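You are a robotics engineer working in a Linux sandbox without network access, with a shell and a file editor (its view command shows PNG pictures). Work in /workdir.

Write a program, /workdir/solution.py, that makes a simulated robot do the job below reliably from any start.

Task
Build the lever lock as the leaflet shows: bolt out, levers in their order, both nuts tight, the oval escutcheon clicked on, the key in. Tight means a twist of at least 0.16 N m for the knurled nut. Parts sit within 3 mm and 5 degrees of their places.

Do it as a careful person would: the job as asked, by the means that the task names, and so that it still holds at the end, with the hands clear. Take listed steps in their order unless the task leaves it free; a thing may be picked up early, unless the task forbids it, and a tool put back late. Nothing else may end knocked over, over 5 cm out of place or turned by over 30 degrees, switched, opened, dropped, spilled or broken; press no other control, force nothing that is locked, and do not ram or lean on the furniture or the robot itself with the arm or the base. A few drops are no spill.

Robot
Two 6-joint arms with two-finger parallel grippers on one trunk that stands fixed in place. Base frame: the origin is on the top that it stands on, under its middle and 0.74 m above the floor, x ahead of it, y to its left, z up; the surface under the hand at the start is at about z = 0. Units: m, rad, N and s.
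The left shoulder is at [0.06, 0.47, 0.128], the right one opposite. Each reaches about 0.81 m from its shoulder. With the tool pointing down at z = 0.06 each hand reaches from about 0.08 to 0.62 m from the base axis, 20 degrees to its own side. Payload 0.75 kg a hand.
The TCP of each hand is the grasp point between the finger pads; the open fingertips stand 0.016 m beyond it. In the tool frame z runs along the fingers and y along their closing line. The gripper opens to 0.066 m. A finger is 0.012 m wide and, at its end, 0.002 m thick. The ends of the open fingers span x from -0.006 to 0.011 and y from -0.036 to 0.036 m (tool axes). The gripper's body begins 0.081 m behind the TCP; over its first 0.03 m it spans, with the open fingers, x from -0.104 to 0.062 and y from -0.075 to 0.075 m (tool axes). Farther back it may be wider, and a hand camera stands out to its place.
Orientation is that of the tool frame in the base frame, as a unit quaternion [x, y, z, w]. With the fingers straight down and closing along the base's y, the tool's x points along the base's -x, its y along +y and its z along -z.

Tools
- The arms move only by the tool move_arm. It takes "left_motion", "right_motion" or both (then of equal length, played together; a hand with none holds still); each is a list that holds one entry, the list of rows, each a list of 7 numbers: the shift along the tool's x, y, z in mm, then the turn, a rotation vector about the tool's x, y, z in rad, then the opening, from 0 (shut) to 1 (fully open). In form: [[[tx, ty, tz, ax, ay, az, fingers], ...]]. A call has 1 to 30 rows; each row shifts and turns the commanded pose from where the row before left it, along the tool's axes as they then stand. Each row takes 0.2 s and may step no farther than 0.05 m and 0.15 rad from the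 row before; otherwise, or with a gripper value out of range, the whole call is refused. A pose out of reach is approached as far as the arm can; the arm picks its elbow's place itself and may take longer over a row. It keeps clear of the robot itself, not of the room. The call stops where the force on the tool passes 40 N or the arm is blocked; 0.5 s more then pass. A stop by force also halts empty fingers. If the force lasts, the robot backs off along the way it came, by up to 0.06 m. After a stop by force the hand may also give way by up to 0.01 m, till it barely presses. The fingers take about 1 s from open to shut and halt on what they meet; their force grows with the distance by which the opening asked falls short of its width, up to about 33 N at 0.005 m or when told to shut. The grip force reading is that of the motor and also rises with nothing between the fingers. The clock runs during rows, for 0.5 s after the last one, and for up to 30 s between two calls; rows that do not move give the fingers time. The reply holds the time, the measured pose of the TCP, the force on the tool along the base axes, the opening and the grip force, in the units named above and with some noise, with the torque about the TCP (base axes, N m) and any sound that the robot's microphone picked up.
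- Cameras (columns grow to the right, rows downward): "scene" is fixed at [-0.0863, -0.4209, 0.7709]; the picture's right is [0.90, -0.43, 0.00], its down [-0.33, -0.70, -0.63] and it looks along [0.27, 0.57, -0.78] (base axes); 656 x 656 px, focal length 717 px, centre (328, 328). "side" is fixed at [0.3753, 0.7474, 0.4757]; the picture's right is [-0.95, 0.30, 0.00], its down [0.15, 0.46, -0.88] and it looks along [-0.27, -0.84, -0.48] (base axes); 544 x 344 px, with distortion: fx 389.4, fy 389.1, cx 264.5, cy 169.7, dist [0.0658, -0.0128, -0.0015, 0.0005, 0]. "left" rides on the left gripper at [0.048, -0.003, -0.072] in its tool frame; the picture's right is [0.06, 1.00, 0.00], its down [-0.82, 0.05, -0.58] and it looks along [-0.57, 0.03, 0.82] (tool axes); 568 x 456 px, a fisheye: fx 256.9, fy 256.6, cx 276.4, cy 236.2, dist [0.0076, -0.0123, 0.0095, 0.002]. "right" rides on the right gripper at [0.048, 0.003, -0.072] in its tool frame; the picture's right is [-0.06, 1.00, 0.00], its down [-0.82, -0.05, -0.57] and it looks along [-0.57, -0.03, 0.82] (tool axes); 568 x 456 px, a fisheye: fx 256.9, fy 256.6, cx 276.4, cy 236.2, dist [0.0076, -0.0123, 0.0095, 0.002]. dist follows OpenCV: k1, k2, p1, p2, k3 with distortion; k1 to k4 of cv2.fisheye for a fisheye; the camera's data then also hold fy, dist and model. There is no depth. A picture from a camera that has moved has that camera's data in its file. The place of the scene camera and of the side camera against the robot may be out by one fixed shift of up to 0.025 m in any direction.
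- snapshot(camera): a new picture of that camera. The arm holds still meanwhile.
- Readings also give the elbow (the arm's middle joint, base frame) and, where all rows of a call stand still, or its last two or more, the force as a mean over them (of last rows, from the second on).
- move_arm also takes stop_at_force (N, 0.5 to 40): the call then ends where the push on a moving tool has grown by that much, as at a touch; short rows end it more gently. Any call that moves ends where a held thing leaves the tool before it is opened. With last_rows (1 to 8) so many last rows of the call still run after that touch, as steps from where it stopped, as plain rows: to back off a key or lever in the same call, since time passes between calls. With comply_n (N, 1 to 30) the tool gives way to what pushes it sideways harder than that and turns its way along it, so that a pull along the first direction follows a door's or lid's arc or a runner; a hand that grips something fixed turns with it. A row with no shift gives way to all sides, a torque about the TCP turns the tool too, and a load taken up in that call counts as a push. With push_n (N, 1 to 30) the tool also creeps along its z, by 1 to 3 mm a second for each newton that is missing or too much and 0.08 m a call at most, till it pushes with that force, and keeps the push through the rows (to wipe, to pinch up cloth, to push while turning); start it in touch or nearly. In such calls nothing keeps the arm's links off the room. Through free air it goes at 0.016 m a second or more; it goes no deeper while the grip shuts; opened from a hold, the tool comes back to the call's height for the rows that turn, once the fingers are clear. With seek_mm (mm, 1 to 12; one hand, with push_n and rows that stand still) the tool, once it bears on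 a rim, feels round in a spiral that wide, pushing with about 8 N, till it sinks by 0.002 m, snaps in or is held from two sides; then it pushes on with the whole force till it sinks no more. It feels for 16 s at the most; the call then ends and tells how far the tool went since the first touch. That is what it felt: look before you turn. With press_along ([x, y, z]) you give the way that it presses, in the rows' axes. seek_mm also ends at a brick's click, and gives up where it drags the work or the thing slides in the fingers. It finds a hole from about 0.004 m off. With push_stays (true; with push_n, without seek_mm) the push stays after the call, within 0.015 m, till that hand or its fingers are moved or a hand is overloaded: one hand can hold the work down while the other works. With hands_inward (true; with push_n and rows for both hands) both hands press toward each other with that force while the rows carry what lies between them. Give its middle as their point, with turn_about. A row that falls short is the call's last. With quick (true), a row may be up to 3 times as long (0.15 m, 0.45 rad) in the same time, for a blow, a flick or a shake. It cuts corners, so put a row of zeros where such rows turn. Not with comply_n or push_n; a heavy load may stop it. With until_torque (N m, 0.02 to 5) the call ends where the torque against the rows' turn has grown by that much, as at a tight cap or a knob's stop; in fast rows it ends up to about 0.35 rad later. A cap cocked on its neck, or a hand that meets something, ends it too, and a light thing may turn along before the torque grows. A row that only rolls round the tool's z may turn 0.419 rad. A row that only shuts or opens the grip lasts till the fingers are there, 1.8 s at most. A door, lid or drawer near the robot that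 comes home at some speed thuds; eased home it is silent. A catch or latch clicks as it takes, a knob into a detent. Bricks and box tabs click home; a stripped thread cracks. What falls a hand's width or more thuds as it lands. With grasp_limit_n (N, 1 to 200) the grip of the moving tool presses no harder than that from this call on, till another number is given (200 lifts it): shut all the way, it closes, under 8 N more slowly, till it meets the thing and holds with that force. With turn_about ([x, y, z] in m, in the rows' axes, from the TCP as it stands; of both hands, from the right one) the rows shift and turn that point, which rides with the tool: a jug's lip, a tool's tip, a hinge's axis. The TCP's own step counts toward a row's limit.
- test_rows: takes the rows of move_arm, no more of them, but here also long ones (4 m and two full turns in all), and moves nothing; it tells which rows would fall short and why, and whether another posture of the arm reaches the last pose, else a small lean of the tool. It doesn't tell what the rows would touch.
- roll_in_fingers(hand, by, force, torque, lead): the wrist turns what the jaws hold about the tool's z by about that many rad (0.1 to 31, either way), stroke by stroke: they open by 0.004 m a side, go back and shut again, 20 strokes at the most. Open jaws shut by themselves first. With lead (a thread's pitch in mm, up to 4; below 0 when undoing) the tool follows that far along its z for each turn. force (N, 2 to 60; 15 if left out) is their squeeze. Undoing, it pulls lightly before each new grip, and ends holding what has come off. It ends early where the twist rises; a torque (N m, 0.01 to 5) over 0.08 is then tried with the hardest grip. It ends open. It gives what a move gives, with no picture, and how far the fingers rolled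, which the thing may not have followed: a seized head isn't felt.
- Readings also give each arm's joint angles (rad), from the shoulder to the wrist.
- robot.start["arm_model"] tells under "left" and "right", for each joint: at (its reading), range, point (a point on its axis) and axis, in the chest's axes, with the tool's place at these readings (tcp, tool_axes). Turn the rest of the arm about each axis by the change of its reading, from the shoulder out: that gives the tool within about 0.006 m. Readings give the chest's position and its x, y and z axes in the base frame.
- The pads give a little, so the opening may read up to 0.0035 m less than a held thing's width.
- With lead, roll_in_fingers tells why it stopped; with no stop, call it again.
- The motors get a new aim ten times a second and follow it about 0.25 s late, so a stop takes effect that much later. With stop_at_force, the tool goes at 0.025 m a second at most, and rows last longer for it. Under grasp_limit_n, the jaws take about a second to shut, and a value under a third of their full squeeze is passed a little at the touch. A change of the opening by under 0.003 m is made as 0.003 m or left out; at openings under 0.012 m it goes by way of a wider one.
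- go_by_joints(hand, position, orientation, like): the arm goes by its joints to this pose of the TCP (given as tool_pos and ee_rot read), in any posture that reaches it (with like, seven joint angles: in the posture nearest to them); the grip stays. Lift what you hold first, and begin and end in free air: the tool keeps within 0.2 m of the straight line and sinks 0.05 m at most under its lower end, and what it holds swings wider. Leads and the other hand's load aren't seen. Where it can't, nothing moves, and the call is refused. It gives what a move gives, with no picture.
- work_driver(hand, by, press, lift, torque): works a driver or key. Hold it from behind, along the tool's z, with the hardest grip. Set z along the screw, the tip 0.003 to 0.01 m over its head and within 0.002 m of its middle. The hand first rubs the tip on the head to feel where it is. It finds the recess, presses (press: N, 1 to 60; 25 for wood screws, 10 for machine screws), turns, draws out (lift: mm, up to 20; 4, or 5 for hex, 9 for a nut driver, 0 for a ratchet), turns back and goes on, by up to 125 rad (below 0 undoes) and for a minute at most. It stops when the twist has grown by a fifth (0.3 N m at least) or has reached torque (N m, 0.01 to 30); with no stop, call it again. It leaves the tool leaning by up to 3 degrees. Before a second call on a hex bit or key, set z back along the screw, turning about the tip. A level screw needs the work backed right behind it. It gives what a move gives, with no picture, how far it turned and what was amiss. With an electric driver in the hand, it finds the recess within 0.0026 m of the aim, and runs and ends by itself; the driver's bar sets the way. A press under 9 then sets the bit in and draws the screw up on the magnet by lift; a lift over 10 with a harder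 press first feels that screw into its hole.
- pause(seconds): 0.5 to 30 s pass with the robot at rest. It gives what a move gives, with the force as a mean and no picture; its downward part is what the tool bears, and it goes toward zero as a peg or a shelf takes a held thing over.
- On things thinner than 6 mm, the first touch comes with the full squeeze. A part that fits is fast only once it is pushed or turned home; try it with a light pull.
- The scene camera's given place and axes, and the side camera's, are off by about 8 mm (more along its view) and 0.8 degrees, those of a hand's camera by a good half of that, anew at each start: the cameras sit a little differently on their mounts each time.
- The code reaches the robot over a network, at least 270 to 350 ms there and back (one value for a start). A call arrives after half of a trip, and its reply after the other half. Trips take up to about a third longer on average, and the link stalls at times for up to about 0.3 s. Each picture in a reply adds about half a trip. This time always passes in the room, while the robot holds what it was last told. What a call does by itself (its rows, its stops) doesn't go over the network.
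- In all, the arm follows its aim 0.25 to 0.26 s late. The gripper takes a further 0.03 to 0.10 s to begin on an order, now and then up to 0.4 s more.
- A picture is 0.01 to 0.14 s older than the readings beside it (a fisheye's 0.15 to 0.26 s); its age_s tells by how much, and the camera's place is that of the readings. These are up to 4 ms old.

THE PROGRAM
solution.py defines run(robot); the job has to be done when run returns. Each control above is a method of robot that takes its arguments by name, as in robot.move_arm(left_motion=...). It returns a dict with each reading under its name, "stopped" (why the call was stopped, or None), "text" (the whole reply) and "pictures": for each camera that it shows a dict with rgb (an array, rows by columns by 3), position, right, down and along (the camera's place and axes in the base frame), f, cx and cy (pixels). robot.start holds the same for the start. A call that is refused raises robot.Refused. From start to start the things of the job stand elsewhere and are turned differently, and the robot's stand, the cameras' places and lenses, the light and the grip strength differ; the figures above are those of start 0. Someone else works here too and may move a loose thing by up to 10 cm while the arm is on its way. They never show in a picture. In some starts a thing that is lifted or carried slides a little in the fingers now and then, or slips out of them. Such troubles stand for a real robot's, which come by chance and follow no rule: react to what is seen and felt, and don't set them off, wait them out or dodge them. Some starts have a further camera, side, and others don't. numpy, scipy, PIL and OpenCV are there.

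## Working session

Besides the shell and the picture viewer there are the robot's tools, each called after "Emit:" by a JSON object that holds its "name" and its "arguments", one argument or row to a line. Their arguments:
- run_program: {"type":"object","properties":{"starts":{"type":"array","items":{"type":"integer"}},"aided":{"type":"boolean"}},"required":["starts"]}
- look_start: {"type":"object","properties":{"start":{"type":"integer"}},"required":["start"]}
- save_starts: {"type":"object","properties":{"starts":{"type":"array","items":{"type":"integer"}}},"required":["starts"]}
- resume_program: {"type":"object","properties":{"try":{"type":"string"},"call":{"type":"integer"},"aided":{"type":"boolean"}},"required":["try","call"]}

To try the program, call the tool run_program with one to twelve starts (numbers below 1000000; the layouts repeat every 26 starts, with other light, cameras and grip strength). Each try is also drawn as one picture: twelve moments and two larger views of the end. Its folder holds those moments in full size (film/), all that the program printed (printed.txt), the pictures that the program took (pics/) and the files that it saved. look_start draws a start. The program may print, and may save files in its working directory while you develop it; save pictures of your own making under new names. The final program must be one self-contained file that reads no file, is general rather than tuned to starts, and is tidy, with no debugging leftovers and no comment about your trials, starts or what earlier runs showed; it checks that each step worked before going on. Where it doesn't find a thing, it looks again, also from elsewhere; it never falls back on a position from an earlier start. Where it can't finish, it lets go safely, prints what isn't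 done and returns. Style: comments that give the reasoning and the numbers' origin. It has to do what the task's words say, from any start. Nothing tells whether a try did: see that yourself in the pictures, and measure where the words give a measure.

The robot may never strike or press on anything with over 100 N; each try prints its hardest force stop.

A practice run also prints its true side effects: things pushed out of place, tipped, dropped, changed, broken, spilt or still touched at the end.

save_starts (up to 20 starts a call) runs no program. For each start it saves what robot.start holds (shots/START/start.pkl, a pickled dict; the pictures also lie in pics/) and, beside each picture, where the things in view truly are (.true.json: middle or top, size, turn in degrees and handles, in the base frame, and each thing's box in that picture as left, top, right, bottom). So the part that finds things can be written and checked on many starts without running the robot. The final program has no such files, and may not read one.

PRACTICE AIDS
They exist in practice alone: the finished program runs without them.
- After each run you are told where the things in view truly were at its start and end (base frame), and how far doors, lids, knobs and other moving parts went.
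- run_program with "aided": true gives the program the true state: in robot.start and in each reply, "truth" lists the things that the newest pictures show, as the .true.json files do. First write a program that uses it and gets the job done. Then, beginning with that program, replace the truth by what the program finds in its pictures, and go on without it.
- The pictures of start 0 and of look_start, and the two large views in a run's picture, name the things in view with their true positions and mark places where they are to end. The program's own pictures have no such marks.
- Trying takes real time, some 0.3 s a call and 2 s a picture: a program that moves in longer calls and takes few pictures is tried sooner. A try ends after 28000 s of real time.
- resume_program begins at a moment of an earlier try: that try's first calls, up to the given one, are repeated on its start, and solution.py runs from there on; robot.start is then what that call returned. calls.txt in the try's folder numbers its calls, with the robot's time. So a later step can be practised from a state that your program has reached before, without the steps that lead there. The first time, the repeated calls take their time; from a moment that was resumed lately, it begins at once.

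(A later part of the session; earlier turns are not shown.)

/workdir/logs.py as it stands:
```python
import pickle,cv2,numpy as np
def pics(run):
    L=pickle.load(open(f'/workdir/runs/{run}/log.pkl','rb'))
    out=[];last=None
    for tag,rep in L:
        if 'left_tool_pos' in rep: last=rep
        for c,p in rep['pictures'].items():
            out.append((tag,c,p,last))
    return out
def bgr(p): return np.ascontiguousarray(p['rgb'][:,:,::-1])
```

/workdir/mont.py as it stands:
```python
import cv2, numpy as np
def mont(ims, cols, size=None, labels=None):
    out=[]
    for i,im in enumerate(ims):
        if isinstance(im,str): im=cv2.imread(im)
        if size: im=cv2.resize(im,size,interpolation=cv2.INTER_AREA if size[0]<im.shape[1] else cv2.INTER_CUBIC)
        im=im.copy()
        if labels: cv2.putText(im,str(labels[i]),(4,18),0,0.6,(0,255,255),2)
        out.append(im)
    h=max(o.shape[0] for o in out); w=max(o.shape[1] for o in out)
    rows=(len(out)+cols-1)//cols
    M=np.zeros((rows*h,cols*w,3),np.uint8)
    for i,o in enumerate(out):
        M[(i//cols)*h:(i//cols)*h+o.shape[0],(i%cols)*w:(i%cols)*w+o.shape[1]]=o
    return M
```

```bash
cd /workdir && cat src/f_arm.py src/g_relief.py
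```

```text
# --------------------------------------------------------------------------------------
# An arm: where its tool truly is, and how to get it somewhere in spite of friction
# --------------------------------------------------------------------------------------

# Friction holds a joint until its command is this far ahead (rad); measured by reversing it.
BAND = np.array([6, 9, 7, 2.5, 2, 6]) / 1000
LEVERAGE = np.array([400, 400, 350, 200, 200, 60])      # mm that the work moves per rad, roughly
WANDER = 0.003                      # the part of a reading's error that changes with posture (rad)


class Trouble(Exception):
    """A step did not go as it should."""


class Arm:
    """The true joint angles are taken as the readings plus a fixed and a wandering error. A
    Kalman filter learns both, and where the base stands, from every picture of the board."""

    def __init__(self, robot, hand):
        self.robot, self.hand = robot, hand
        self.chain = Chain(robot.start, hand)
        self.mount = None           # the camera's pose in the tool frame
        self.state = np.r_[0, 0, TABLE, np.zeros(12)]
        self.cov = np.diag(np.r_[30, 30, 3, [0.03] * 6, [WANDER] * 6] ** 2)
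        self.band, self.slack = BAND.copy(), np.zeros(6)
        self.fingers = WIDEST       # the opening asked for
        self.held = self.hold = None                    # a part, and the tool's pose in its frame
        self.read(robot.start)
        self.q_seen = self.q

    def read(self, reply):
        # The tool's position is given more finely than the angles are, so it refines them.
        q = np.array(reply[self.hand + "_joint angles"])[MOVING]
        T, J = self.chain.jacobian(q)
        self.q = q + np.linalg.pinv(J[:3]) @ (1000 * np.array(reply[self.hand + "_tool_pos"]) - T[:3, 3])
        self.opening = 1000 * reply[self.hand + "_opening"]
        return reply

    def fading(self, q):
        """How much of the wandering error that was seen last still holds at q."""
        apart = (q - self.q_seen) ** 2
        return np.exp(-np.sqrt(apart + 0.2 * apart[:5].sum()) / 0.5)

    def error(self, q):
        return self.state[3:9] + self.fading(q) * self.state[9:]

    def tool_at(self, q):
        return pose(self.state[:3]) @ self.chain.forward(q + self.error(q))

    @property
    def tool(self):
        return self.tool_at(self.q)

    def solve(self, target, near=None):
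        """The readings at which the tool is truly at the target, or None. Only the posture with
        the elbow up and the wrist bent down is used, well away from limits and straight joints."""
        chain = self.chain
        target = pose(-self.state[:3]) @ target
        if near is None:
            near = np.array([chain.zero[0], 0.2, 1.4, 0, 1.5, 0])
            T, points, axes = chain.spread(near)
            now, then = T[:3, 3] - points[0], (target @ shift(z=-200))[:3, 3] - points[0]
            near[0] += axes[0, 2] * np.arctan2(cross2(now, then), now[:2] @ then[:2])
            T, _, axes = chain.spread(near)
            near[5] = axes[5] @ T[:3, 2] * np.radians(yaw_of(inverse(T) @ target))
        q = chain.solve(target, near)
        if q is None:
            return None
        q = q - self.error(q - self.error(q))
        q[5] = np.radians(wrap(np.degrees(q[5])))
        inside = (q > chain.limits[:, 0] + 0.06).all() and (q < chain.limits[:, 1] - 0.06).all()
        return q if inside and q[2] > 0.4 and q[4] > 0.15 and abs(q[3]) < 1.9 else None

    def line(self, target, start=None, step=8):
        """Joint angles along the straight line from `start` to the target, or None."""
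        path = [self.q if start is None else start]
        here = self.tool_at(path[0])
        way = as_step(inverse(here) @ target)
        count = int(np.linalg.norm(way) / step) + 1
        for i in range(count):
            path.append(self.solve(here @ as_pose(way * (i + 1) / count), path[-1]))
            if path[-1] is None or np.abs(path[-1] - path[-2]).max() > 0.6:
                return None
        return path[1:]

    def play(self, commands, **options):
        """Sends the arm through the joint commands, of which the first is the present one."""
        poses = [self.chain.forward(command) for command in commands]
        steps = [as_step(inverse(a) @ b) for a, b in zip(poses, poses[1:])]
        rows = [np.r_[step[:3], np.radians(step[3:]), self.fingers / WIDEST].tolist() for step in steps]
        for i in range(0, len(rows), 30):
            reply = self.read(self.robot.move_arm(**{self.hand + "_motion": [rows[i:i + 30]]}, **options))
            if reply["stopped"]:
                break
        return reply

    def follow(self, path, stride=30, touching=False, **options):
        """Moves along a path of joint angles, eased at both ends, `stride` mm a row at most.
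        Each moving joint's command runs ahead by its friction band and falls back at the end,
        so that the joint does not creep on. Gives whether the move ran to its end."""
        path = np.array([self.q, *path])
        moving = np.ptp(path, axis=0) * LEVERAGE > 0.12
        path[:, ~moving] = self.q[~moving]
        steps = np.array([gap(*map(self.chain.forward, pair)) for pair in zip(path, path[1:])])
        # A row may turn by 8.6 degrees, which is worth 50 mm of shift.
        covered = np.r_[0, np.cumsum(np.maximum(steps[:, 0], 5.8 * steps[:, 1]) + 1e-6)]
        count = int(1.5 * covered[-1] / stride) + 2
        part = np.linspace(0, 1, count + 1)
        rows = np.column_stack([np.interp(covered[-1] * part ** 2 * (3 - 2 * part), covered, q) for q in path.T])
        ways = np.sign(np.diff(rows, axis=0))
        ahead = rows + self.band * np.vstack([ways[0], ways])
        reply = self.play([self.q + self.slack, *ahead, ahead[-1], path[-1]], **options)
        miss = path[-1] - self.q
        if reply["stopped"]:
            self.slack = np.zeros(6)
        elif touching:
            self.slack = miss
        else:                       # most of a miss is the command's drift, the rest friction
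            self.slack = np.clip(np.where(moving, 0.4, 1) * miss, -self.band, self.band)
            self.band = np.clip(self.band + 0.1 * np.clip(miss * ways[-1], -0.003, 0.003), 0.4 * BAND, 2 * BAND)
        return not reply["stopped"]

    def reach(self, target, within=np.inf, **options):
        """Goes straight to the target, and corrects till the readings are `within` mm of it."""
        for _ in range(5):
            path = self.line(target)
            if path is None:
                raise Trouble("out of the %s arm's reach" % self.hand)
            if not self.follow(path, **options):
                return False
            if np.dot(gap(self.tool, target), (1, 0.5)) < within:
                break
        return True

    def grip(self, opening):
        self.fingers = float(np.clip(opening, 0, WIDEST))
        self.play([self.q + self.slack] * 4)

    def snapshot(self):
        return View(self.robot.snapshot(camera=self.hand)["pictures"][self.hand])

    def place(self, view):
        """Gives a picture just taken its camera's pose in the world."""
        view.pose = self.tool @ self.mount
        blank_fingers(view, self.tool, self.opening)
        return view

    def doubts(self):
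        """Brings the filter to the present posture. Gives how the world seems to move with each
        of the filter's unknowns, and the covariance of that seeming pose."""
        fade = np.r_[np.ones(9), self.fading(self.q)]
        self.state, self.q_seen = fade * self.state, self.q
        self.cov = np.outer(fade, fade) * self.cov + np.diag(WANDER ** 2 * (1 - fade ** 2))
        _, points, axes = self.chain.spread(self.q + self.error(self.q))
        twists = np.vstack([np.cross(points + self.state[:3], axes).T, np.degrees(axes.T)])
        H = -np.c_[np.eye(6, 3), twists, twists]
        return H, H @ self.cov @ H.T + doubt((0.1, 0.1, 0.1, 0.05, 0.05, 0.05), self.tool)

    def learn(self, view, world):
        """Takes in a fit of the world's fixed things to a picture just taken."""
        H, cov = self.doubts()
        gain = self.cov @ H.T @ np.linalg.inv(cov)
        self.cov = self.cov - gain @ (cov - world.cov) @ gain.T
        camera = inverse(world.pose) @ view.pose
        for _ in range(2):          # twice, as large first errors are not linear
            self.state = self.state + gain @ as_step(self.tool @ self.mount @ inverse(camera))
        view.pose = self.tool @ self.mount

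# --------------------------------------------------------------------------------------
# Keeping clear: a map of heights, and points on the hand that have to stay above it
# --------------------------------------------------------------------------------------

def finger_points():
    points = []
    for z in (16, 14, 12, 9, 6, 2, -3, -9, -16, -25, -36, -47, -60):
        back, thick = TIP - z, min(1.6 + 0.35 * (TIP - z), 19)
        for x in np.linspace(-1.8 - 0.35 * back, 8.1 + 0.2 * back + 8 * (z < -40), 5):
            points += [on_finger(x, z, t) for t in (0, thick / 2, thick)]
    return np.array(points)


def grid(xs, ys, zs):
    return np.stack(np.meshgrid(xs, ys, zs), -1).reshape(-1, 3)


FINGER = finger_points()
# The rest of the hand, as the other hand's camera shows it: the fingers' rail, the camera on
# its stalk, the block that stands out opposite to it, and the wrist.
BODY = np.vstack([grid(np.linspace(-32, 32, 6), np.linspace(-75, 75, 13), [-76, -112]),
                  grid([40, 52], [-8, 8], [-68]), grid([62], [-8, 8], [-78, -90]),
                  *(grid([x], [-24, -8, 8, 24], [z]) for x, z in
                    [(-46, -115), (-60, -108), (-75, -101), (-90, -96), (-104, -101), (-114, -124)]),
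                  grid([-36, 0, 36], [-36, 0, 36], [-135, -170, -205, -240])])


class Relief:
    """The height of everything on the table in 1 mm cells, also widened by some margins."""
    CORNER = np.array([-360, -640])
    CELLS = grid(np.arange(860), np.arange(1240), [0]).reshape(1240, 860, 3)[..., :2] + CORNER

    def __init__(self, ground, things):
        heights = np.full(ground.shape, TABLE, np.float32)
        bodies = [(carry(T, prism.corners), prism, T) for shape, T in things for prism in shape.prisms]
        for corners, prism, T in sorted(bodies, key=lambda body: body[0][:, 2].max()):
            if tilt_of(T @ prism.frame) < 3:
                rings = [carry(T @ prism.frame, np.c_[ring, np.full(len(ring), prism.z1)])[:, :2] for ring in prism.rings]
            else:
                rings = [cv2.convexHull(corners[:, :2].astype(np.float32))[:, 0]]
            cv2.fillPoly(heights, [np.round(8 * (ring - self.CORNER)).astype(np.int32) for ring in rings],
                         float(corners[:, 2].max()), shift=3)
        self.maps = {0: np.maximum(heights, ground)}

    def under(self, points, margin):
        if margin not in self.maps:
            self.maps[margin] = cv2.dilate(self.maps[0], cv2.getStructuringElement(cv2.MORPH_ELLIPSE, (2 * margin + 1,) * 2))
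        cells = np.clip(np.round(points[:, :2] - self.CORNER).astype(int), 0, (859, 1239))
        return self.maps[margin][cells[:, 1], cells[:, 0]]

    def rise(self, tool, openings, margin=0, load=()):
        """How far the hand has to rise for its fingers, at all the openings, and for the points
        of its load to be just clear of what is within `margin` of them. The body keeps 4 mm."""
        near = carry(tool, np.vstack([side for opening in openings for side in both_fingers(FINGER, opening)]
                                     + [np.reshape(load, (-1, 3))]))
        far = carry(tool, BODY)
        return max((self.under(near, margin) - near[:, 2]).max(), (self.under(far, 9) - far[:, 2]).max() + 4)


def route(arm, target, relief, load=()):
    """Joint angles that take the hand up, over all that is on the way, and down to the target.
    If the hand's long side would sweep into something tall, the wrist rolls first or last."""
    goal = arm.solve(target)
    if goal is None:
        return None
    start, openings = arm.tool, (arm.opening, arm.fingers)
    low = min(start[2, 3], target[2, 3])
    for height in low + np.array([0, 10, 20, 35, 50, 75, 100, 140, 190]):
        up, down = (arm.line(shift(z=max(height - T[2, 3], 0)) @ T, q, 20) for T, q in ((start, arm.q), (target, goal)))
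        if up is None or down is None:
            break
        a, b = up[-1], down[-1]
        for via in ((a + b) / 2, np.r_[b[:5], a[5]], np.r_[a[:5], b[5]]):
            across = [q for c, d in ((a, via), (via, b))
                      for q in np.linspace(c, d, int(np.abs((d - c) * np.maximum(LEVERAGE, 130)).max() / 9) + 2)]
            tools = [arm.tool_at(q) for q in across]
            # Near its ends the way may be as tight as the ends themselves are.
            free = [min(gap(T, end)[0] + gap(T, end)[1] for end in (start, target)) for T in tools]
            if all(relief.rise(T, openings, 9 if room > 30 else 2, load) < -min(8, room / 3) for T, room in zip(tools, free)):
                return up + across + down[-2::-1] + [goal]
    return None
```

```bash
cd /workdir && cat src/h_scene.py src/i_planning.py src/j_handling.py src/z_log.py ex/e1.py
```

```text
# --------------------------------------------------------------------------------------
# The scene: what is known of the table, and how the hand cameras keep it up to date
# --------------------------------------------------------------------------------------

# Hand poses in the base frame from which the case is looked for.
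STATIONS = {"left": [(260, 130, 200, 0), (300, 200, 230, -50), (230, 60, 250, 0)],
            "right": [(270, -180, 220, 90), (220, -130, 240, 70), (330, -130, 240, 110)]}

# The robot's own pole and shoulders, as round steps: place in the base frame, radius, height.
STANDS = [((0, 0), 52, 45), ((0, 0), 33, 92), ((0, 0), 20, 900),
          *(((60, y), radius, height) for y in (470, -470) for radius, height in [(112, -4), (66, 70), (45, 170)])]


def downward(x, y, z, yaw=0):
    return shift(x, y, z) @ turn(Z, yaw) @ DOWN


class Scene:
    def __init__(self, robot):
        self.robot = robot
        self.left, self.right = Arm(robot, "left"), Arm(robot, "right")
        self.parts = kit()
        self.world = Shape(case_prisms() + board_prisms())
        self.leaflet = None         # its foot's middle and direction

    def things(self, but=None):
        return [(part.shape, part.pose) for part in self.parts if part.pose is not None and part is not but]

    def relief(self, but=None):
        """The heights of the kit, of the robot's pole and shoulders, and of the leaflet."""
        ground = np.full(Relief.CELLS.shape[:2], TABLE, np.float32)
        base = (self.left if self.left.mount is not None else self.right).state[:2]
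        for place, radius, height in STANDS:
            cv2.circle(ground, tuple(int(c) for c in base + place - Relief.CORNER), radius, height, -1)
        if self.leaflet is not None:
            x, y, yaw = self.leaflet
            behind, along = ((Relief.CELLS - (x, y)) @ turn(Z, yaw)[:2, :2]).transpose(2, 0, 1)
            ground = np.maximum(ground, np.where(np.abs(along) < 220, TABLE + np.minimum(behind * 265 / 193, 270), TABLE))
        return Relief(ground.astype(np.float32), [(self.world, np.eye(4))] + self.things(but))

    def find_case(self, arm):
        """First bearings for an arm: its fingers tell how its camera sits, the case where it is."""
        best = 0
        for station in STATIONS[arm.hand]:
            arm.reach(pose(arm.state[:3]) @ downward(*station))
            view = arm.snapshot()
            fingers = find_fingers(view, arm.chain.forward(arm.q), arm.opening)
            if fingers.support > best:
                best, arm.mount = fingers.support, inverse(fingers.pose) @ view.pose
            if best < 0.85 and station != STATIONS[arm.hand][-1]:
                continue
            # The case is the one large blue-green thing on the table.
            spots = grid(np.arange(50, 480, 4), np.arange(-250, 400, 4), [24]).reshape(-1, 108, 3) + arm.state[:3]
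            pixels = arm.place(view).project(spots)
            red, green, _ = view.sample(view.smoothed, pixels).transpose(2, 0, 1)
            teal = np.clip((green - red) / (green + red + 20), -0.1, 0.2) * view.is_free(pixels)
            teal = cv2.blur(teal, (23, 29)) - cv2.blur(teal, (41, 47))
            arm.state[:2] -= spots.reshape(-1, 3)[teal.argmax(), :2]
            view.pose = arm.tool @ arm.mount
            case = Shape(case_prisms())
            guesses = sweep(view, case, [shift(z=z) @ turn(Z, a) for z in (-15, 0, 15) for a in range(-8, 9, 2)], 36, 3)
            cov = arm.doubts()[1]
            found = max((fit(self.world, T @ shift(*nudge), [view], cov, (8, 6, 4, 3, 2, 1.5), np.eye(4))
                         for _, T in guesses for nudge in ((0, 0), (3, 3), (-3, -3))), key=lambda f: f.support)
            if found.support > 0.55:
                arm.learn(view, found)
                return view
        raise Trouble("the case was not found")

    def look(self, arm):
        """A picture from where the hand is; the case and the board in it tell where that is."""
        view = arm.place(arm.snapshot())
        self.carry_along(arm)
        found = fit(self.world, np.eye(4), [view], arm.doubts()[1], (6, 4, 3, 2, 1.5), others=self.things())
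        if found.support > 0.4:
            arm.learn(view, found)
            self.carry_along(arm)
        return view

    def carry_along(self, arm):
        if arm.held:
            arm.held.pose = arm.tool @ inverse(arm.hold)

    def track(self, part, view, guess, sigmas, radius=12):
        """Fits a part near where it is expected; `sigmas` tell how near, in the world's axes."""
        others, middle = self.things(part), pose(part.shape.middle)
        cov = doubt(sigmas, middle @ pose(axes=guess[:3, :3].T))
        turns = [guess @ middle @ turn(guess[2, :3], a * sigmas[5]) @ inverse(middle) for a in (-1, 0, 1)]
        starts = [guess] + [T for _, T in sweep(view, part.shape, turns, radius, others=others, keep=2)]
        return max((fit(part.shape, T, [view], cov, prior=guess, others=others) for T in starts), key=lambda f: f.support)

    def travel(self, arm, target):
        self.carry_along(arm)
        load = carry(inverse(arm.hold), arm.held.shape.points[::3]) if arm.held else ()
        path = route(arm, target, self.relief(arm.held), load)
        if path is None:
            raise Trouble("no clear way for the %s hand" % arm.hand)
        if not arm.follow(path):
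            raise Trouble("the %s hand was stopped on its way" % arm.hand)

# --------------------------------------------------------------------------------------
# Planning: how to take a part, and where to set it down if it has to be taken anew
# --------------------------------------------------------------------------------------

LOOK = 45                           # the hand looks at a part from this far above its grip


def upward(tool):
    """The way off a part: as straight up as the pads allow. One mm of height."""
    way = Z - tool[2, 1] * tool[:3, 1]
    return way / way[2]


def lean_of(tool):
    return 180 - tilt_of(tool)


def strain(arm, tool, above):
    """A cost for the arm's posture at the tool's pose and `above` mm over it; None if out of reach."""
    q = arm.solve(tool)
    high = None if q is None else arm.solve(pose(above * upward(tool)) @ tool, q)
    if high is None or abs(high[5] - q[5]) > 1:
        return None
    return 10 * max(0.7 - high[2], 0) + 10 * max(0.5 - q[4], 0) + 10 * max(abs(q[5]) - 2.8, 0) + lean_of(tool) / 30


class Take:
    """A way to take a part: `hold` is the tool's pose in the frame of the part once that has
    been turned by `alike`; `put` is where the part goes."""

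    def __init__(self, arm, grip, alike, hold, opening, cost):
        self.arm, self.grip, self.alike, self.hold, self.opening, self.cost = arm, grip, alike, hold, opening, cost
        self.put = None


def takes(arm, part, at, relief, final):
    """The ways in which the arm can take the part at that pose without touching anything else."""
    for grip in part.grips:
        for alike in part.alike if grip.final or not final else ():
            for hold, pitch in grip.holds:
                tool = at @ alike @ hold
                if lean_of(tool) > 54 or abs(tool[2, 1]) > (0.6 if len(part.alike) < 3 else 0.13):
                    continue
                for spare in (16, 10, 5):
                    openings = (grip.width - 3, min(grip.width + spare, WIDEST))
                    rise = max(relief.rise(tool, openings, 1) + 0.7, 0)
                    if rise <= grip.give:
                        tool = pose(rise * upward(tool)) @ tool
                        cost = strain(arm, tool, LOOK)
                        if cost is not None:
                            cost += 8 / spare + rise / 3 + 1.5 * (relief.rise(tool, openings, 4) > 0)
                            yield Take(arm, grip, alike, inverse(at @ alike) @ tool, openings[1], cost)
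                        break


def seating(arm, part, hold, width, relief):
    """The best (cost, seat, height of letting go) for a part that is held that way, or None."""
    options = []
    for alike in part.alike:
        tool = part.seat @ alike @ hold
        drop = max(relief.rise(tool, (width - 3, width + 3)) + 0.3, 0)
        cost = strain(arm, tool, part.entry + 10) if drop <= part.drop + 1 else None
        if cost is not None:
            # The nearer the camera is to the part's origin, its hole or tip, the better it guides.
            far = np.linalg.norm((hold @ arm.mount)[:3, 3])
            options.append((cost + drop / 3 + far / 15, part.seat @ alike, min(drop, part.drop)))
    return min(options, key=lambda option: option[0], default=None)


def plan_direct(scene, part, at, relief):
    """The best way for the left hand to take the part from that pose straight to its seat."""
    options = []
    for take in sorted(takes(scene.left, part, at, relief, True), key=lambda take: take.cost)[:8]:
        seat = seating(take.arm, part, take.hold, take.grip.width, relief)
        if seat:
            take.cost += seat[0]
            options.append(take)
    return min(options, key=lambda take: take.cost, default=None)

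# --------------------------------------------------------------------------------------
# Handling
# --------------------------------------------------------------------------------------

AT_REST = (5, 5, 2, 2, 2, 6)
IN_HAND = (1.5, 1.5, 1.5, 3, 3, 3)


def check_hand(scene, arm):
    part = arm.held
    view = scene.look(arm)
    found = scene.track(part, view, part.pose, IN_HAND, 6)
    moved = gap(part.pose, found.pose)
    arm.hold = inverse(found.pose) @ arm.tool
    part.pose = found.pose
    return found, moved


def pick(scene, part, take):
    arm = take.arm
    part.pose = part.pose @ take.alike
    arm.fingers = take.opening
    for _ in range(3):
        tool = part.pose @ take.hold
        scene.travel(arm, pose(LOOK * upward(tool)) @ tool)
        found = scene.track(part, scene.look(arm), part.pose, AT_REST, 24)
        moved = gap(part.pose, found.pose)
        part.pose = found.pose
        if moved[0] < 8 and moved[1] < 8:
            break
    tool = part.pose @ take.hold
    arm.reach(pose(10 * upward(tool)) @ tool, 1.0)
    arm.reach(tool, 0.6, stride=6)
    arm.grip(0)
    arm.held, arm.hold = part, inverse(part.pose) @ arm.tool
    arm.reach(pose(20 * upward(tool)) @ tool, stride=8)
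    check_hand(scene, arm)


def insert(scene, part, take):
    arm = take.arm
    _, seat, drop = seating(arm, part, arm.hold, take.grip.width, scene.relief(part))
    hover = shift(z=part.entry + 4) @ seat
    scene.travel(arm, shift(z=5) @ hover @ arm.hold)
    check_hand(scene, arm)
    for _ in range(3):
        arm.reach(hover @ arm.hold, 0.35)
        check_hand(scene, arm)
        off = as_step(inverse(hover) @ part.pose)
        if np.hypot(*off[:2]) < 0.4 and np.abs(off[3:]).max() < 0.6:
            break
    for height in np.linspace(part.entry - 2, drop, int((part.entry - 2 - drop) / 8) + 2):
        arm.reach(shift(z=height) @ seat @ arm.hold, stride=4, touching=True)
        found, moved = check_hand(scene, arm)
        if moved[1] > 3:
            break
    arm.grip(take.grip.width + 3)
    arm.held = None
    arm.reach(shift(z=35) @ arm.tool, stride=10)
    arm.fingers = WIDEST
    found = scene.track(part, scene.look(arm), seat, IN_HAND, 6)
    part.pose, part.seated = found.pose, True
import pickle,time,traceback
np.set_printoptions(precision=2, suppress=True, linewidth=170)
LOG=[]; NOTES=[]; CTX={'tag':''}
def note(*a):
    s=' '.join(str(x) for x in a); NOTES.append(f"[{len(LOG)}] "+s)
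class Spy:
    def __init__(s,r): s.r=r; s.start=r.start; s.Refused=r.Refused; s.n=0; CTX['truth']=r.start.get('truth')
    def __getattr__(s,k):
        f=getattr(s.r,k)
        def call(**a):
            rep=f(**a); s.n+=1
            e={kk:v for kk,v in rep.items() if kk!='pictures'}
            e['pictures']={c:{**p,'rgb':cv2.imencode('.png',p['rgb'])[1]} for c,p in rep['pictures'].items()}
            LOG.append(dict(kind=k,args=a,rep=e,tag=CTX['tag']))
            if k=='snapshot': CTX['truth']=rep.get('truth')
            if rep.get('stopped'): note('STOPPED',k,rep['stopped'])
            return rep
        return call
def true_of(part):
    n={'bolt':'lock bolt','cap':'lock cap','nut':'knurled nut','escutcheon':'oval escutcheon','key':'six-lever key'}.get(part.name,part.name.replace(' lever','-tipped lever'))
    T=[t for t in (CTX['truth'] or []) if t['name']==n]
    if not T or 'C' not in CTX: return None
    ts=[(np.array(t['centre'])*1000-CTX['C'],wrap(t['yaw']+90),t['tilt']) for t in T]
    return ts
def tr(part,T):
    ts=true_of(part)
    if not ts: return ''
    m=carry(T,part.shape.middle); t=min(ts,key=lambda t:np.linalg.norm(t[0]-m))
    return f"| err {np.round(m-t[0],1)} yaw {wrap(yaw_of(T)-t[1]):.1f} tilt {tilt_of(T):.1f}/{t[2]}"
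def hook(cls,name,after):
    f=getattr(cls,name) if isinstance(cls,type) else cls[name]
    def g(*a,**k):
        r=f(*a,**k); after(r,*a,**k); return r
    if isinstance(cls,type): setattr(cls,name,g)
    else: cls[name]=g
def _look(view,scene,arm):
    LOG[-1].update(cam=view.pose.copy(),tool=arm.tool,opening=arm.opening,hand=arm.hand,mount=arm.mount,q=arm.q.copy(),parts=[None if p.pose is None else p.pose.copy() for p in scene.parts],fits=[])
hook(Scene,'look',_look); hook(Scene,'find_case',_look)
_learn=Arm.learn
def learn(arm,view,world):
    T=arm.tool; _learn(arm,view,world); note(f'  world {world.support:.2f} n{world.count:.0f} jump',as_step(inverse(T)@arm.tool))
Arm.learn=learn
def _track(f,scene,part,view,guess,*a,**k):
    for e in LOG[::-1]:
        if 'fits' in e: e['fits'].append((scene.parts.index(part),f.pose.copy(),f.support)); break
    note(f'  {part.name} {f.support:.2f} n{f.count:.0f} d',as_step(inverse(guess)@f.pose),'seat',as_step(inverse(part.seat)@f.pose),tr(part,f.pose))
hook(Scene,'track',_track)
_follow=Arm.follow
def follow(arm,path,*a,**k):
    q0=arm.q.copy(); s0=arm.slack.copy(); r=_follow(arm,path,*a,**k); T=arm.tool_at(path[-1]); A=arm.tool
    LOG[-1].update(q0=q0,goal=np.array(path[-1]),q1=arm.q.copy(),band=arm.band.copy(),slack0=s0,touching=k.get('touching',False),hand=arm.hand)
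    note(f'move {gap(arm.tool_at(q0),T)[0]:.1f} miss',A[:3,3]-T[:3,3],f'{gap(A,T)[1]:.2f}deg F',LOG[-1]['rep'][arm.hand+'_wrist_force'],f'open {arm.opening:.1f}'); return r
Arm.follow=follow
hook(Arm,'grip',lambda r,arm,o:note('grip',o,f'-> {arm.opening:.1f}',LOG[-1]['rep'][arm.hand+'_finger_force']))
def seed(scene,robot):
    """coarse poses from the truth"""
    CTX['truth']=robot.start['truth']; k=0
    for p in scene.parts:
        ts=true_of(p)
        if not ts: note('no truth',p.name); continue
        m,yaw,tilt=ts[min(k,len(ts)-1)] if p.name=='nut' else ts[0]; k+=p.name=='nut'
        p.pose=pose(m)@turn(Z,yaw)@pose(-p.shape.middle)
    L=[t for t in robot.start['truth'] if t['name']=='lock leaflet']
    if L: c=np.array(L[0]['centre'])*1000-CTX['C']; scene.leaflet=(c[0]-97,c[1],L[0]['yaw']+90)
    else: scene.leaflet=(185,0,0)
def run(robot):
    spy=Spy(robot); t=time.time()
    C=[t for t in robot.start.get('truth') or [] if t['name']=='lever lock case']
    if C: CTX['C']=np.r_[np.array(C[0]['centre'][:2])*1000,12]
    try: work(spy)
    except Exception: note(traceback.format_exc()); print(traceback.format_exc()[-600:])
    finally:
        pickle.dump(LOG,open('log.pkl','wb')); open('notes.txt','w').write('\n'.join(NOTES)+'\n'); print('calls',len(LOG),'secs',int(time.time()-t))
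def work(robot):
    scene=Scene(robot); L,R=scene.left,scene.right
    R.reach(pose(R.state[:3])@downward(320,-430,200,0))
    scene.find_case(L); seed(scene,robot)
    for part in scene.parts[:6]:
        CTX['tag']=part.name; note('=====',part.name)
        take=plan_direct(scene,part,part.pose,scene.relief(part))
        note('take',take.cost,as_step(take.hold),take.opening)
        pick(scene,part,take); insert(scene,part,take)
```

```bash
cd /workdir && cat dev.py truth.py
```

```text
import pickle,glob,sys,os
_src=sorted(glob.glob('/workdir/src/[a-y]_*.py'))
for _f in _src: exec(compile(open(_f).read(),_f,'exec'))
from mont import mont
from logs import pics,bgr
np.set_printoptions(precision=2, suppress=True, linewidth=170)
def rect(v,T,x0,x1,y0,y1,sc=8,grid=10):
    """top view of plane z=0 of frame T; picture up = +x, left = +y"""
    xs=np.arange(x1,x0,-1/sc); ys=np.arange(y1,y0,-1/sc)
    P=np.stack([*np.meshgrid(xs,ys,indexing='ij'),np.zeros((len(xs),len(ys)))],-1)
    im=v.sample(v.rgb,v.project(carry(T,P)),cv2.INTER_CUBIC)
    im=np.ascontiguousarray(np.clip(im,0,255).astype(np.uint8)[:,:,::-1])
    if grid:
        o=im.copy()
        for x in np.arange(np.ceil(x0/grid)*grid,x1,grid):
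            r=int(round((x1-x)*sc)); cv2.line(o,(0,r),(im.shape[1],r),(0,0,255),1); cv2.putText(im,str(int(x)),(0,r-2),0,0.45,(255,255,0),1)
        for y in np.arange(np.ceil(y0/grid)*grid,y1,grid):
            c=int(round((y1-y)*sc)); cv2.line(o,(c,0),(c,im.shape[0]),(0,0,255),1); cv2.putText(im,str(int(y)),(c+2,12),0,0.45,(255,255,0),1)
        im=cv2.addWeighted(im,0.7,o,0.3,0)
    return im
def overlay(v,items,sc=3,crop=None,rot=True,pad=15):
    im=cv2.resize(np.clip(v.rgb,0,255).astype(np.uint8)[:,:,::-1],None,fx=sc,fy=sc,interpolation=cv2.INTER_CUBIC)
    allp=[]
    cols=[(0,0,255),(255,0,255),(0,255,0),(255,255,0),(0,255,255)]
    for k,(sh,T) in enumerate(items):
        s=sh.seen_from(carry(inverse(T),v.eye))
        uv=v.project(carry(T,sh.points[s]))
        if k==0: allp=uv
        for u in uv: cv2.circle(im,tuple(int(round(c*4)) for c in np.clip((u+0.5)*sc-0.5,-1e4,1e4)),4,cols[k%5],-1,cv2.LINE_AA,2)
    if crop is True:
        lo=np.maximum(allp.min(0)-pad,0);hi=allp.max(0)+pad; crop=(lo[0],lo[1],hi[0],hi[1])
    if crop is not None:
        x0,y0,x1,y1=[int(c*sc) for c in crop]; im=im[y0:y1,x0:x1]
    return cv2.rotate(im,cv2.ROTATE_180) if rot else im
def zoom(v,crop,sc=4,grid=20):
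    x0,y0,x1,y1=crop
    im=cv2.resize(np.clip(v.rgb[y0:y1,x0:x1],0,255).astype(np.uint8)[:,:,::-1],None,fx=sc,fy=sc,interpolation=cv2.INTER_CUBIC)
    for x in range(-(-x0//grid)*grid,x1,grid):
        c=int((x-x0+0.5)*sc); cv2.putText(im,str(x),(c+2,12),0,0.45,(255,255,0),1)
        for y in range(-(-y0//grid)*grid,y1,grid):
            r=int((y-y0+0.5)*sc); cv2.drawMarker(im,(c,r),(0,0,255),cv2.MARKER_CROSS,7)
    for y in range(-(-y0//grid)*grid,y1,grid):
        cv2.putText(im,str(y),(0,int((y-y0+0.5)*sc)-2),0,0.45,(255,255,0),1)
    return im
def dark_mask(v,th=62):
    """crude finger mask for offline work"""
    g=cv2.GaussianBlur(v.rgb,(0,0),1.0)
    m=((g.max(2)<th)&((g[...,1]-g[...,0])<4)).astype(np.uint8)
    m=cv2.morphologyEx(m,cv2.MORPH_OPEN,np.ones((5,5),np.uint8))
    n,l=cv2.connectedComponents(m)
    keep=set(l[:,0])|set(l[:,-1])|set(l[-1]); keep.discard(0)
    return np.isin(l,list(keep))
def common_mask(V,th=0.85):
    med=np.percentile(np.array([v.rgb.max(2) for v in V]),75,axis=0)
    m=(med<75).astype(np.uint8)
    m=cv2.dilate(m,np.ones((7,7),np.uint8))
    for v in V: v.free[m>0]=0
def bundle(make,params,free,obs,rounds=(2,1.5,1.5),fixpose=False,verbose=True,psig=3.0,slack=None,skip=()):
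    """make(params,counts)->Shape ; obs: list of [view,T,others]; refines params[free] and each T"""
    p0=dict(params); params=dict(params); glare=np.zeros(len(obs)); T0=[o[1].copy() for o in obs]
    for reach in rounds:
        S=make(params,None)
        dS=[]
        for k in free:
            q=dict(params); q[k]+=0.02; dS.append((make(q,S.counts).points-S.points)/0.02)
        dS=np.array(dS).reshape(len(free),len(S.points),3)
        tr=[]
        for v,T,oth in obs:
            idx,px,n,w=v.outline(S,T,oth,skip); off,f,sg=v.trace(px,n,reach)
            tr.append((idx,n,(px*n).sum(1)+off,w*f,sg))
        dp=np.zeros(len(free)); N=len(free)+7*len(obs)
        for it in range(5):
            H=np.zeros((N,N)); g=np.zeros(N); rms=[]
            pts=S.points+np.tensordot(dp,dS,1)
            for j,(o,(idx,n,aim,w,sg)) in enumerate(zip(obs,tr)):
                v,T,_=o; P=pts[idx]; at=v.project(carry(T,P))
                ac=np.stack([((v.project(carry(T,P+0.05*a))-at)*n).sum(1) for a in (X,Y,Z)],1)/0.05
                J=np.c_[(dS[:,idx]*ac).sum(2).T,ac,np.radians(np.cross(P,ac)),-sg]
                r=aim-(at*n).sum(1)+glare[j]*sg
                ww=w/(1+(r/(0.3*reach+0.1))**2)**2
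                ii=np.r_[np.arange(len(free)),len(free)+7*j+np.arange(7)]
                H[np.ix_(ii,ii)]+=J.T@(J*ww[:,None]); g[ii]+=J.T@(ww*r)
                sl=np.r_[[1e-3]*6 if fixpose else (slack if slack is not None else [50]*6),0.4]
                jj=ii[-7:]; H[jj,jj]+=1/sl**2; g[jj]-=np.r_[as_step(inverse(T0[j])@T),glare[j]]/sl**2
                rms.append(np.sqrt((ww*r*r).sum()/max(ww.sum(),1e-6)))
            for i,k in enumerate(free):
                H[i,i]+=1/psig**2; g[i]-=(params[k]+dp[i]-p0[k])/psig**2
            st=np.linalg.solve(H,g); dp+=st[:len(free)]
            for j,o in enumerate(obs):
                s=st[len(free)+7*j:][:7]; o[1]=o[1]@as_pose(s[:6]); glare[j]+=s[6]
        for i,k in enumerate(free): params[k]+=dp[i]
    sg=np.sqrt(np.diag(np.linalg.inv(H)))
    if verbose:
        print(' '.join(f"{k}={params[k]:.2f}({sg[i]:.2f})" for i,k in enumerate(free)))
        print('rms',np.array(rms),'glare',glare)
    return params
def tool(rep,h='left'): return pose(1000*np.array(rep[h+'_tool_pos']),Rotation.from_quat(rep[h+'_ee_rot']).as_matrix())
def joints(rep,h='left'): return np.array(rep[h+'_joint angles'])[MOVING]
def startof(s): return pickle.load(open(f'/workdir/shots/{s}/start.pkl','rb'))
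def plot(series,size=(560,380),title=''):
    """series: list of (x,y) arrays"""
    im=np.full((size[1],size[0],3),255,np.uint8); xs=np.concatenate([s[0] for s in series]); ys=np.concatenate([s[1] for s in series])
    x0,x1,y0,y1=xs.min(),xs.max(),np.nanmin(ys),np.nanmax(ys); x1+=1e-9; y1+=1e-9
    f=lambda x,y:(int(45+(x-x0)/(x1-x0)*(size[0]-55)),int(size[1]-25-(y-y0)/(y1-y0)*(size[1]-50)))
    def ticks(a,b):
        st=10**np.floor(np.log10((b-a)/4)); st*=[m for m in (1,2,5,10) if (b-a)/st/m<9][0]; return np.arange(np.ceil(a/st)*st,b,st)
    for t in ticks(x0,x1): cv2.line(im,f(t,y0),f(t,y1),(220,220,220)); cv2.putText(im,'%g'%round(t,6),(f(t,y0)[0]-10,size[1]-8),0,.4,(0,0,0))
    for t in ticks(y0,y1): cv2.line(im,f(x0,t),f(x1,t),(220,220,220)); cv2.putText(im,'%g'%round(t,6),(2,f(x0,t)[1]+4),0,.4,(0,0,0))
    for k,(x,y) in enumerate(series):
        c=[(200,0,0),(0,0,220),(0,150,0),(180,0,180),(0,150,200),(0,0,0)][k%6]
        for i in range(len(x)):
            cv2.circle(im,f(x[i],y[i]),2,c,-1)
            if i: cv2.line(im,f(x[i-1],y[i-1]),f(x[i],y[i]),c,1,cv2.LINE_AA)
    cv2.putText(im,title,(50,15),0,.5,(0,0,0)); return im
def handviews(run,hand=None,pick=None):
    """calibrated views: returns list of (tag,hand,view,last,mount); view.pose = read tool @ true mount"""
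    P=pics(run); M={}; out=[]
    for c in ('left','right'):
        Q=[p for p in P if p[1]==c and p[3][c+'_opening']>0.045]
        fs=[]
        for tag,_,p,last in Q[::max(1,len(Q)//4)]:
            v=View(p); f=find_fingers(v,tool(last,c),last[c+'_opening']*1000); fs.append((f.support,inverse(f.pose)@v.pose))
        if fs: M[c]=max(fs,key=lambda x:x[0])[1]
    for i,(tag,c,p,last) in enumerate(P):
        if c not in M or (hand and c!=hand) or (pick is not None and i not in pick): continue
        v=View(p); v.given=v.pose; T=tool(last,c); v.pose=T@M[c]; blank_fingers(v,T,last[c+'_opening']*1000)
        out.append((tag,c,v,last,M[c]))
    return out
def log(run):
    if isinstance(run,int): run=os.path.basename(sorted(glob.glob('/workdir/runs/%03d_*'%run))[0])
    return pickle.load(open(f'/workdir/runs/{run}/log.pkl','rb'))
def viewof(e):
    (c,p),=e['rep']['pictures'].items()
    v=View({**p,'rgb':cv2.imdecode(p['rgb'],1)})
    if 'cam' in e: v.pose=e['cam'].copy(); blank_fingers(v,e['tool'],e['opening'])
    return v
def img(v,sc=1): return cv2.rotate(cv2.resize(v.rgb.astype(np.uint8)[:,:,::-1],None,fx=sc,fy=sc,interpolation=cv2.INTER_CUBIC),cv2.ROTATE_180)
KIT=kit(); WORLD=Shape(case_prisms()+board_prisms())
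def show(e,sc=2,crop=None,world=False):
    v=viewof(e); items=[(KIT[i].shape,T) for i,T,s in e.get('fits',[])]
    if world or not items: items.append((WORLD,np.eye(4)))
    return overlay(v,items,sc,crop,pad=40)
import json,pickle,glob
def truth(s):
    T={}
    for f in glob.glob(f'/workdir/shots/{s}/pics/*.true.json'):
        for t in json.load(open(f))['things']:
            T[(t['name'],tuple(t['centre']))]=t
    return [T[k] for k in sorted(T)]
```

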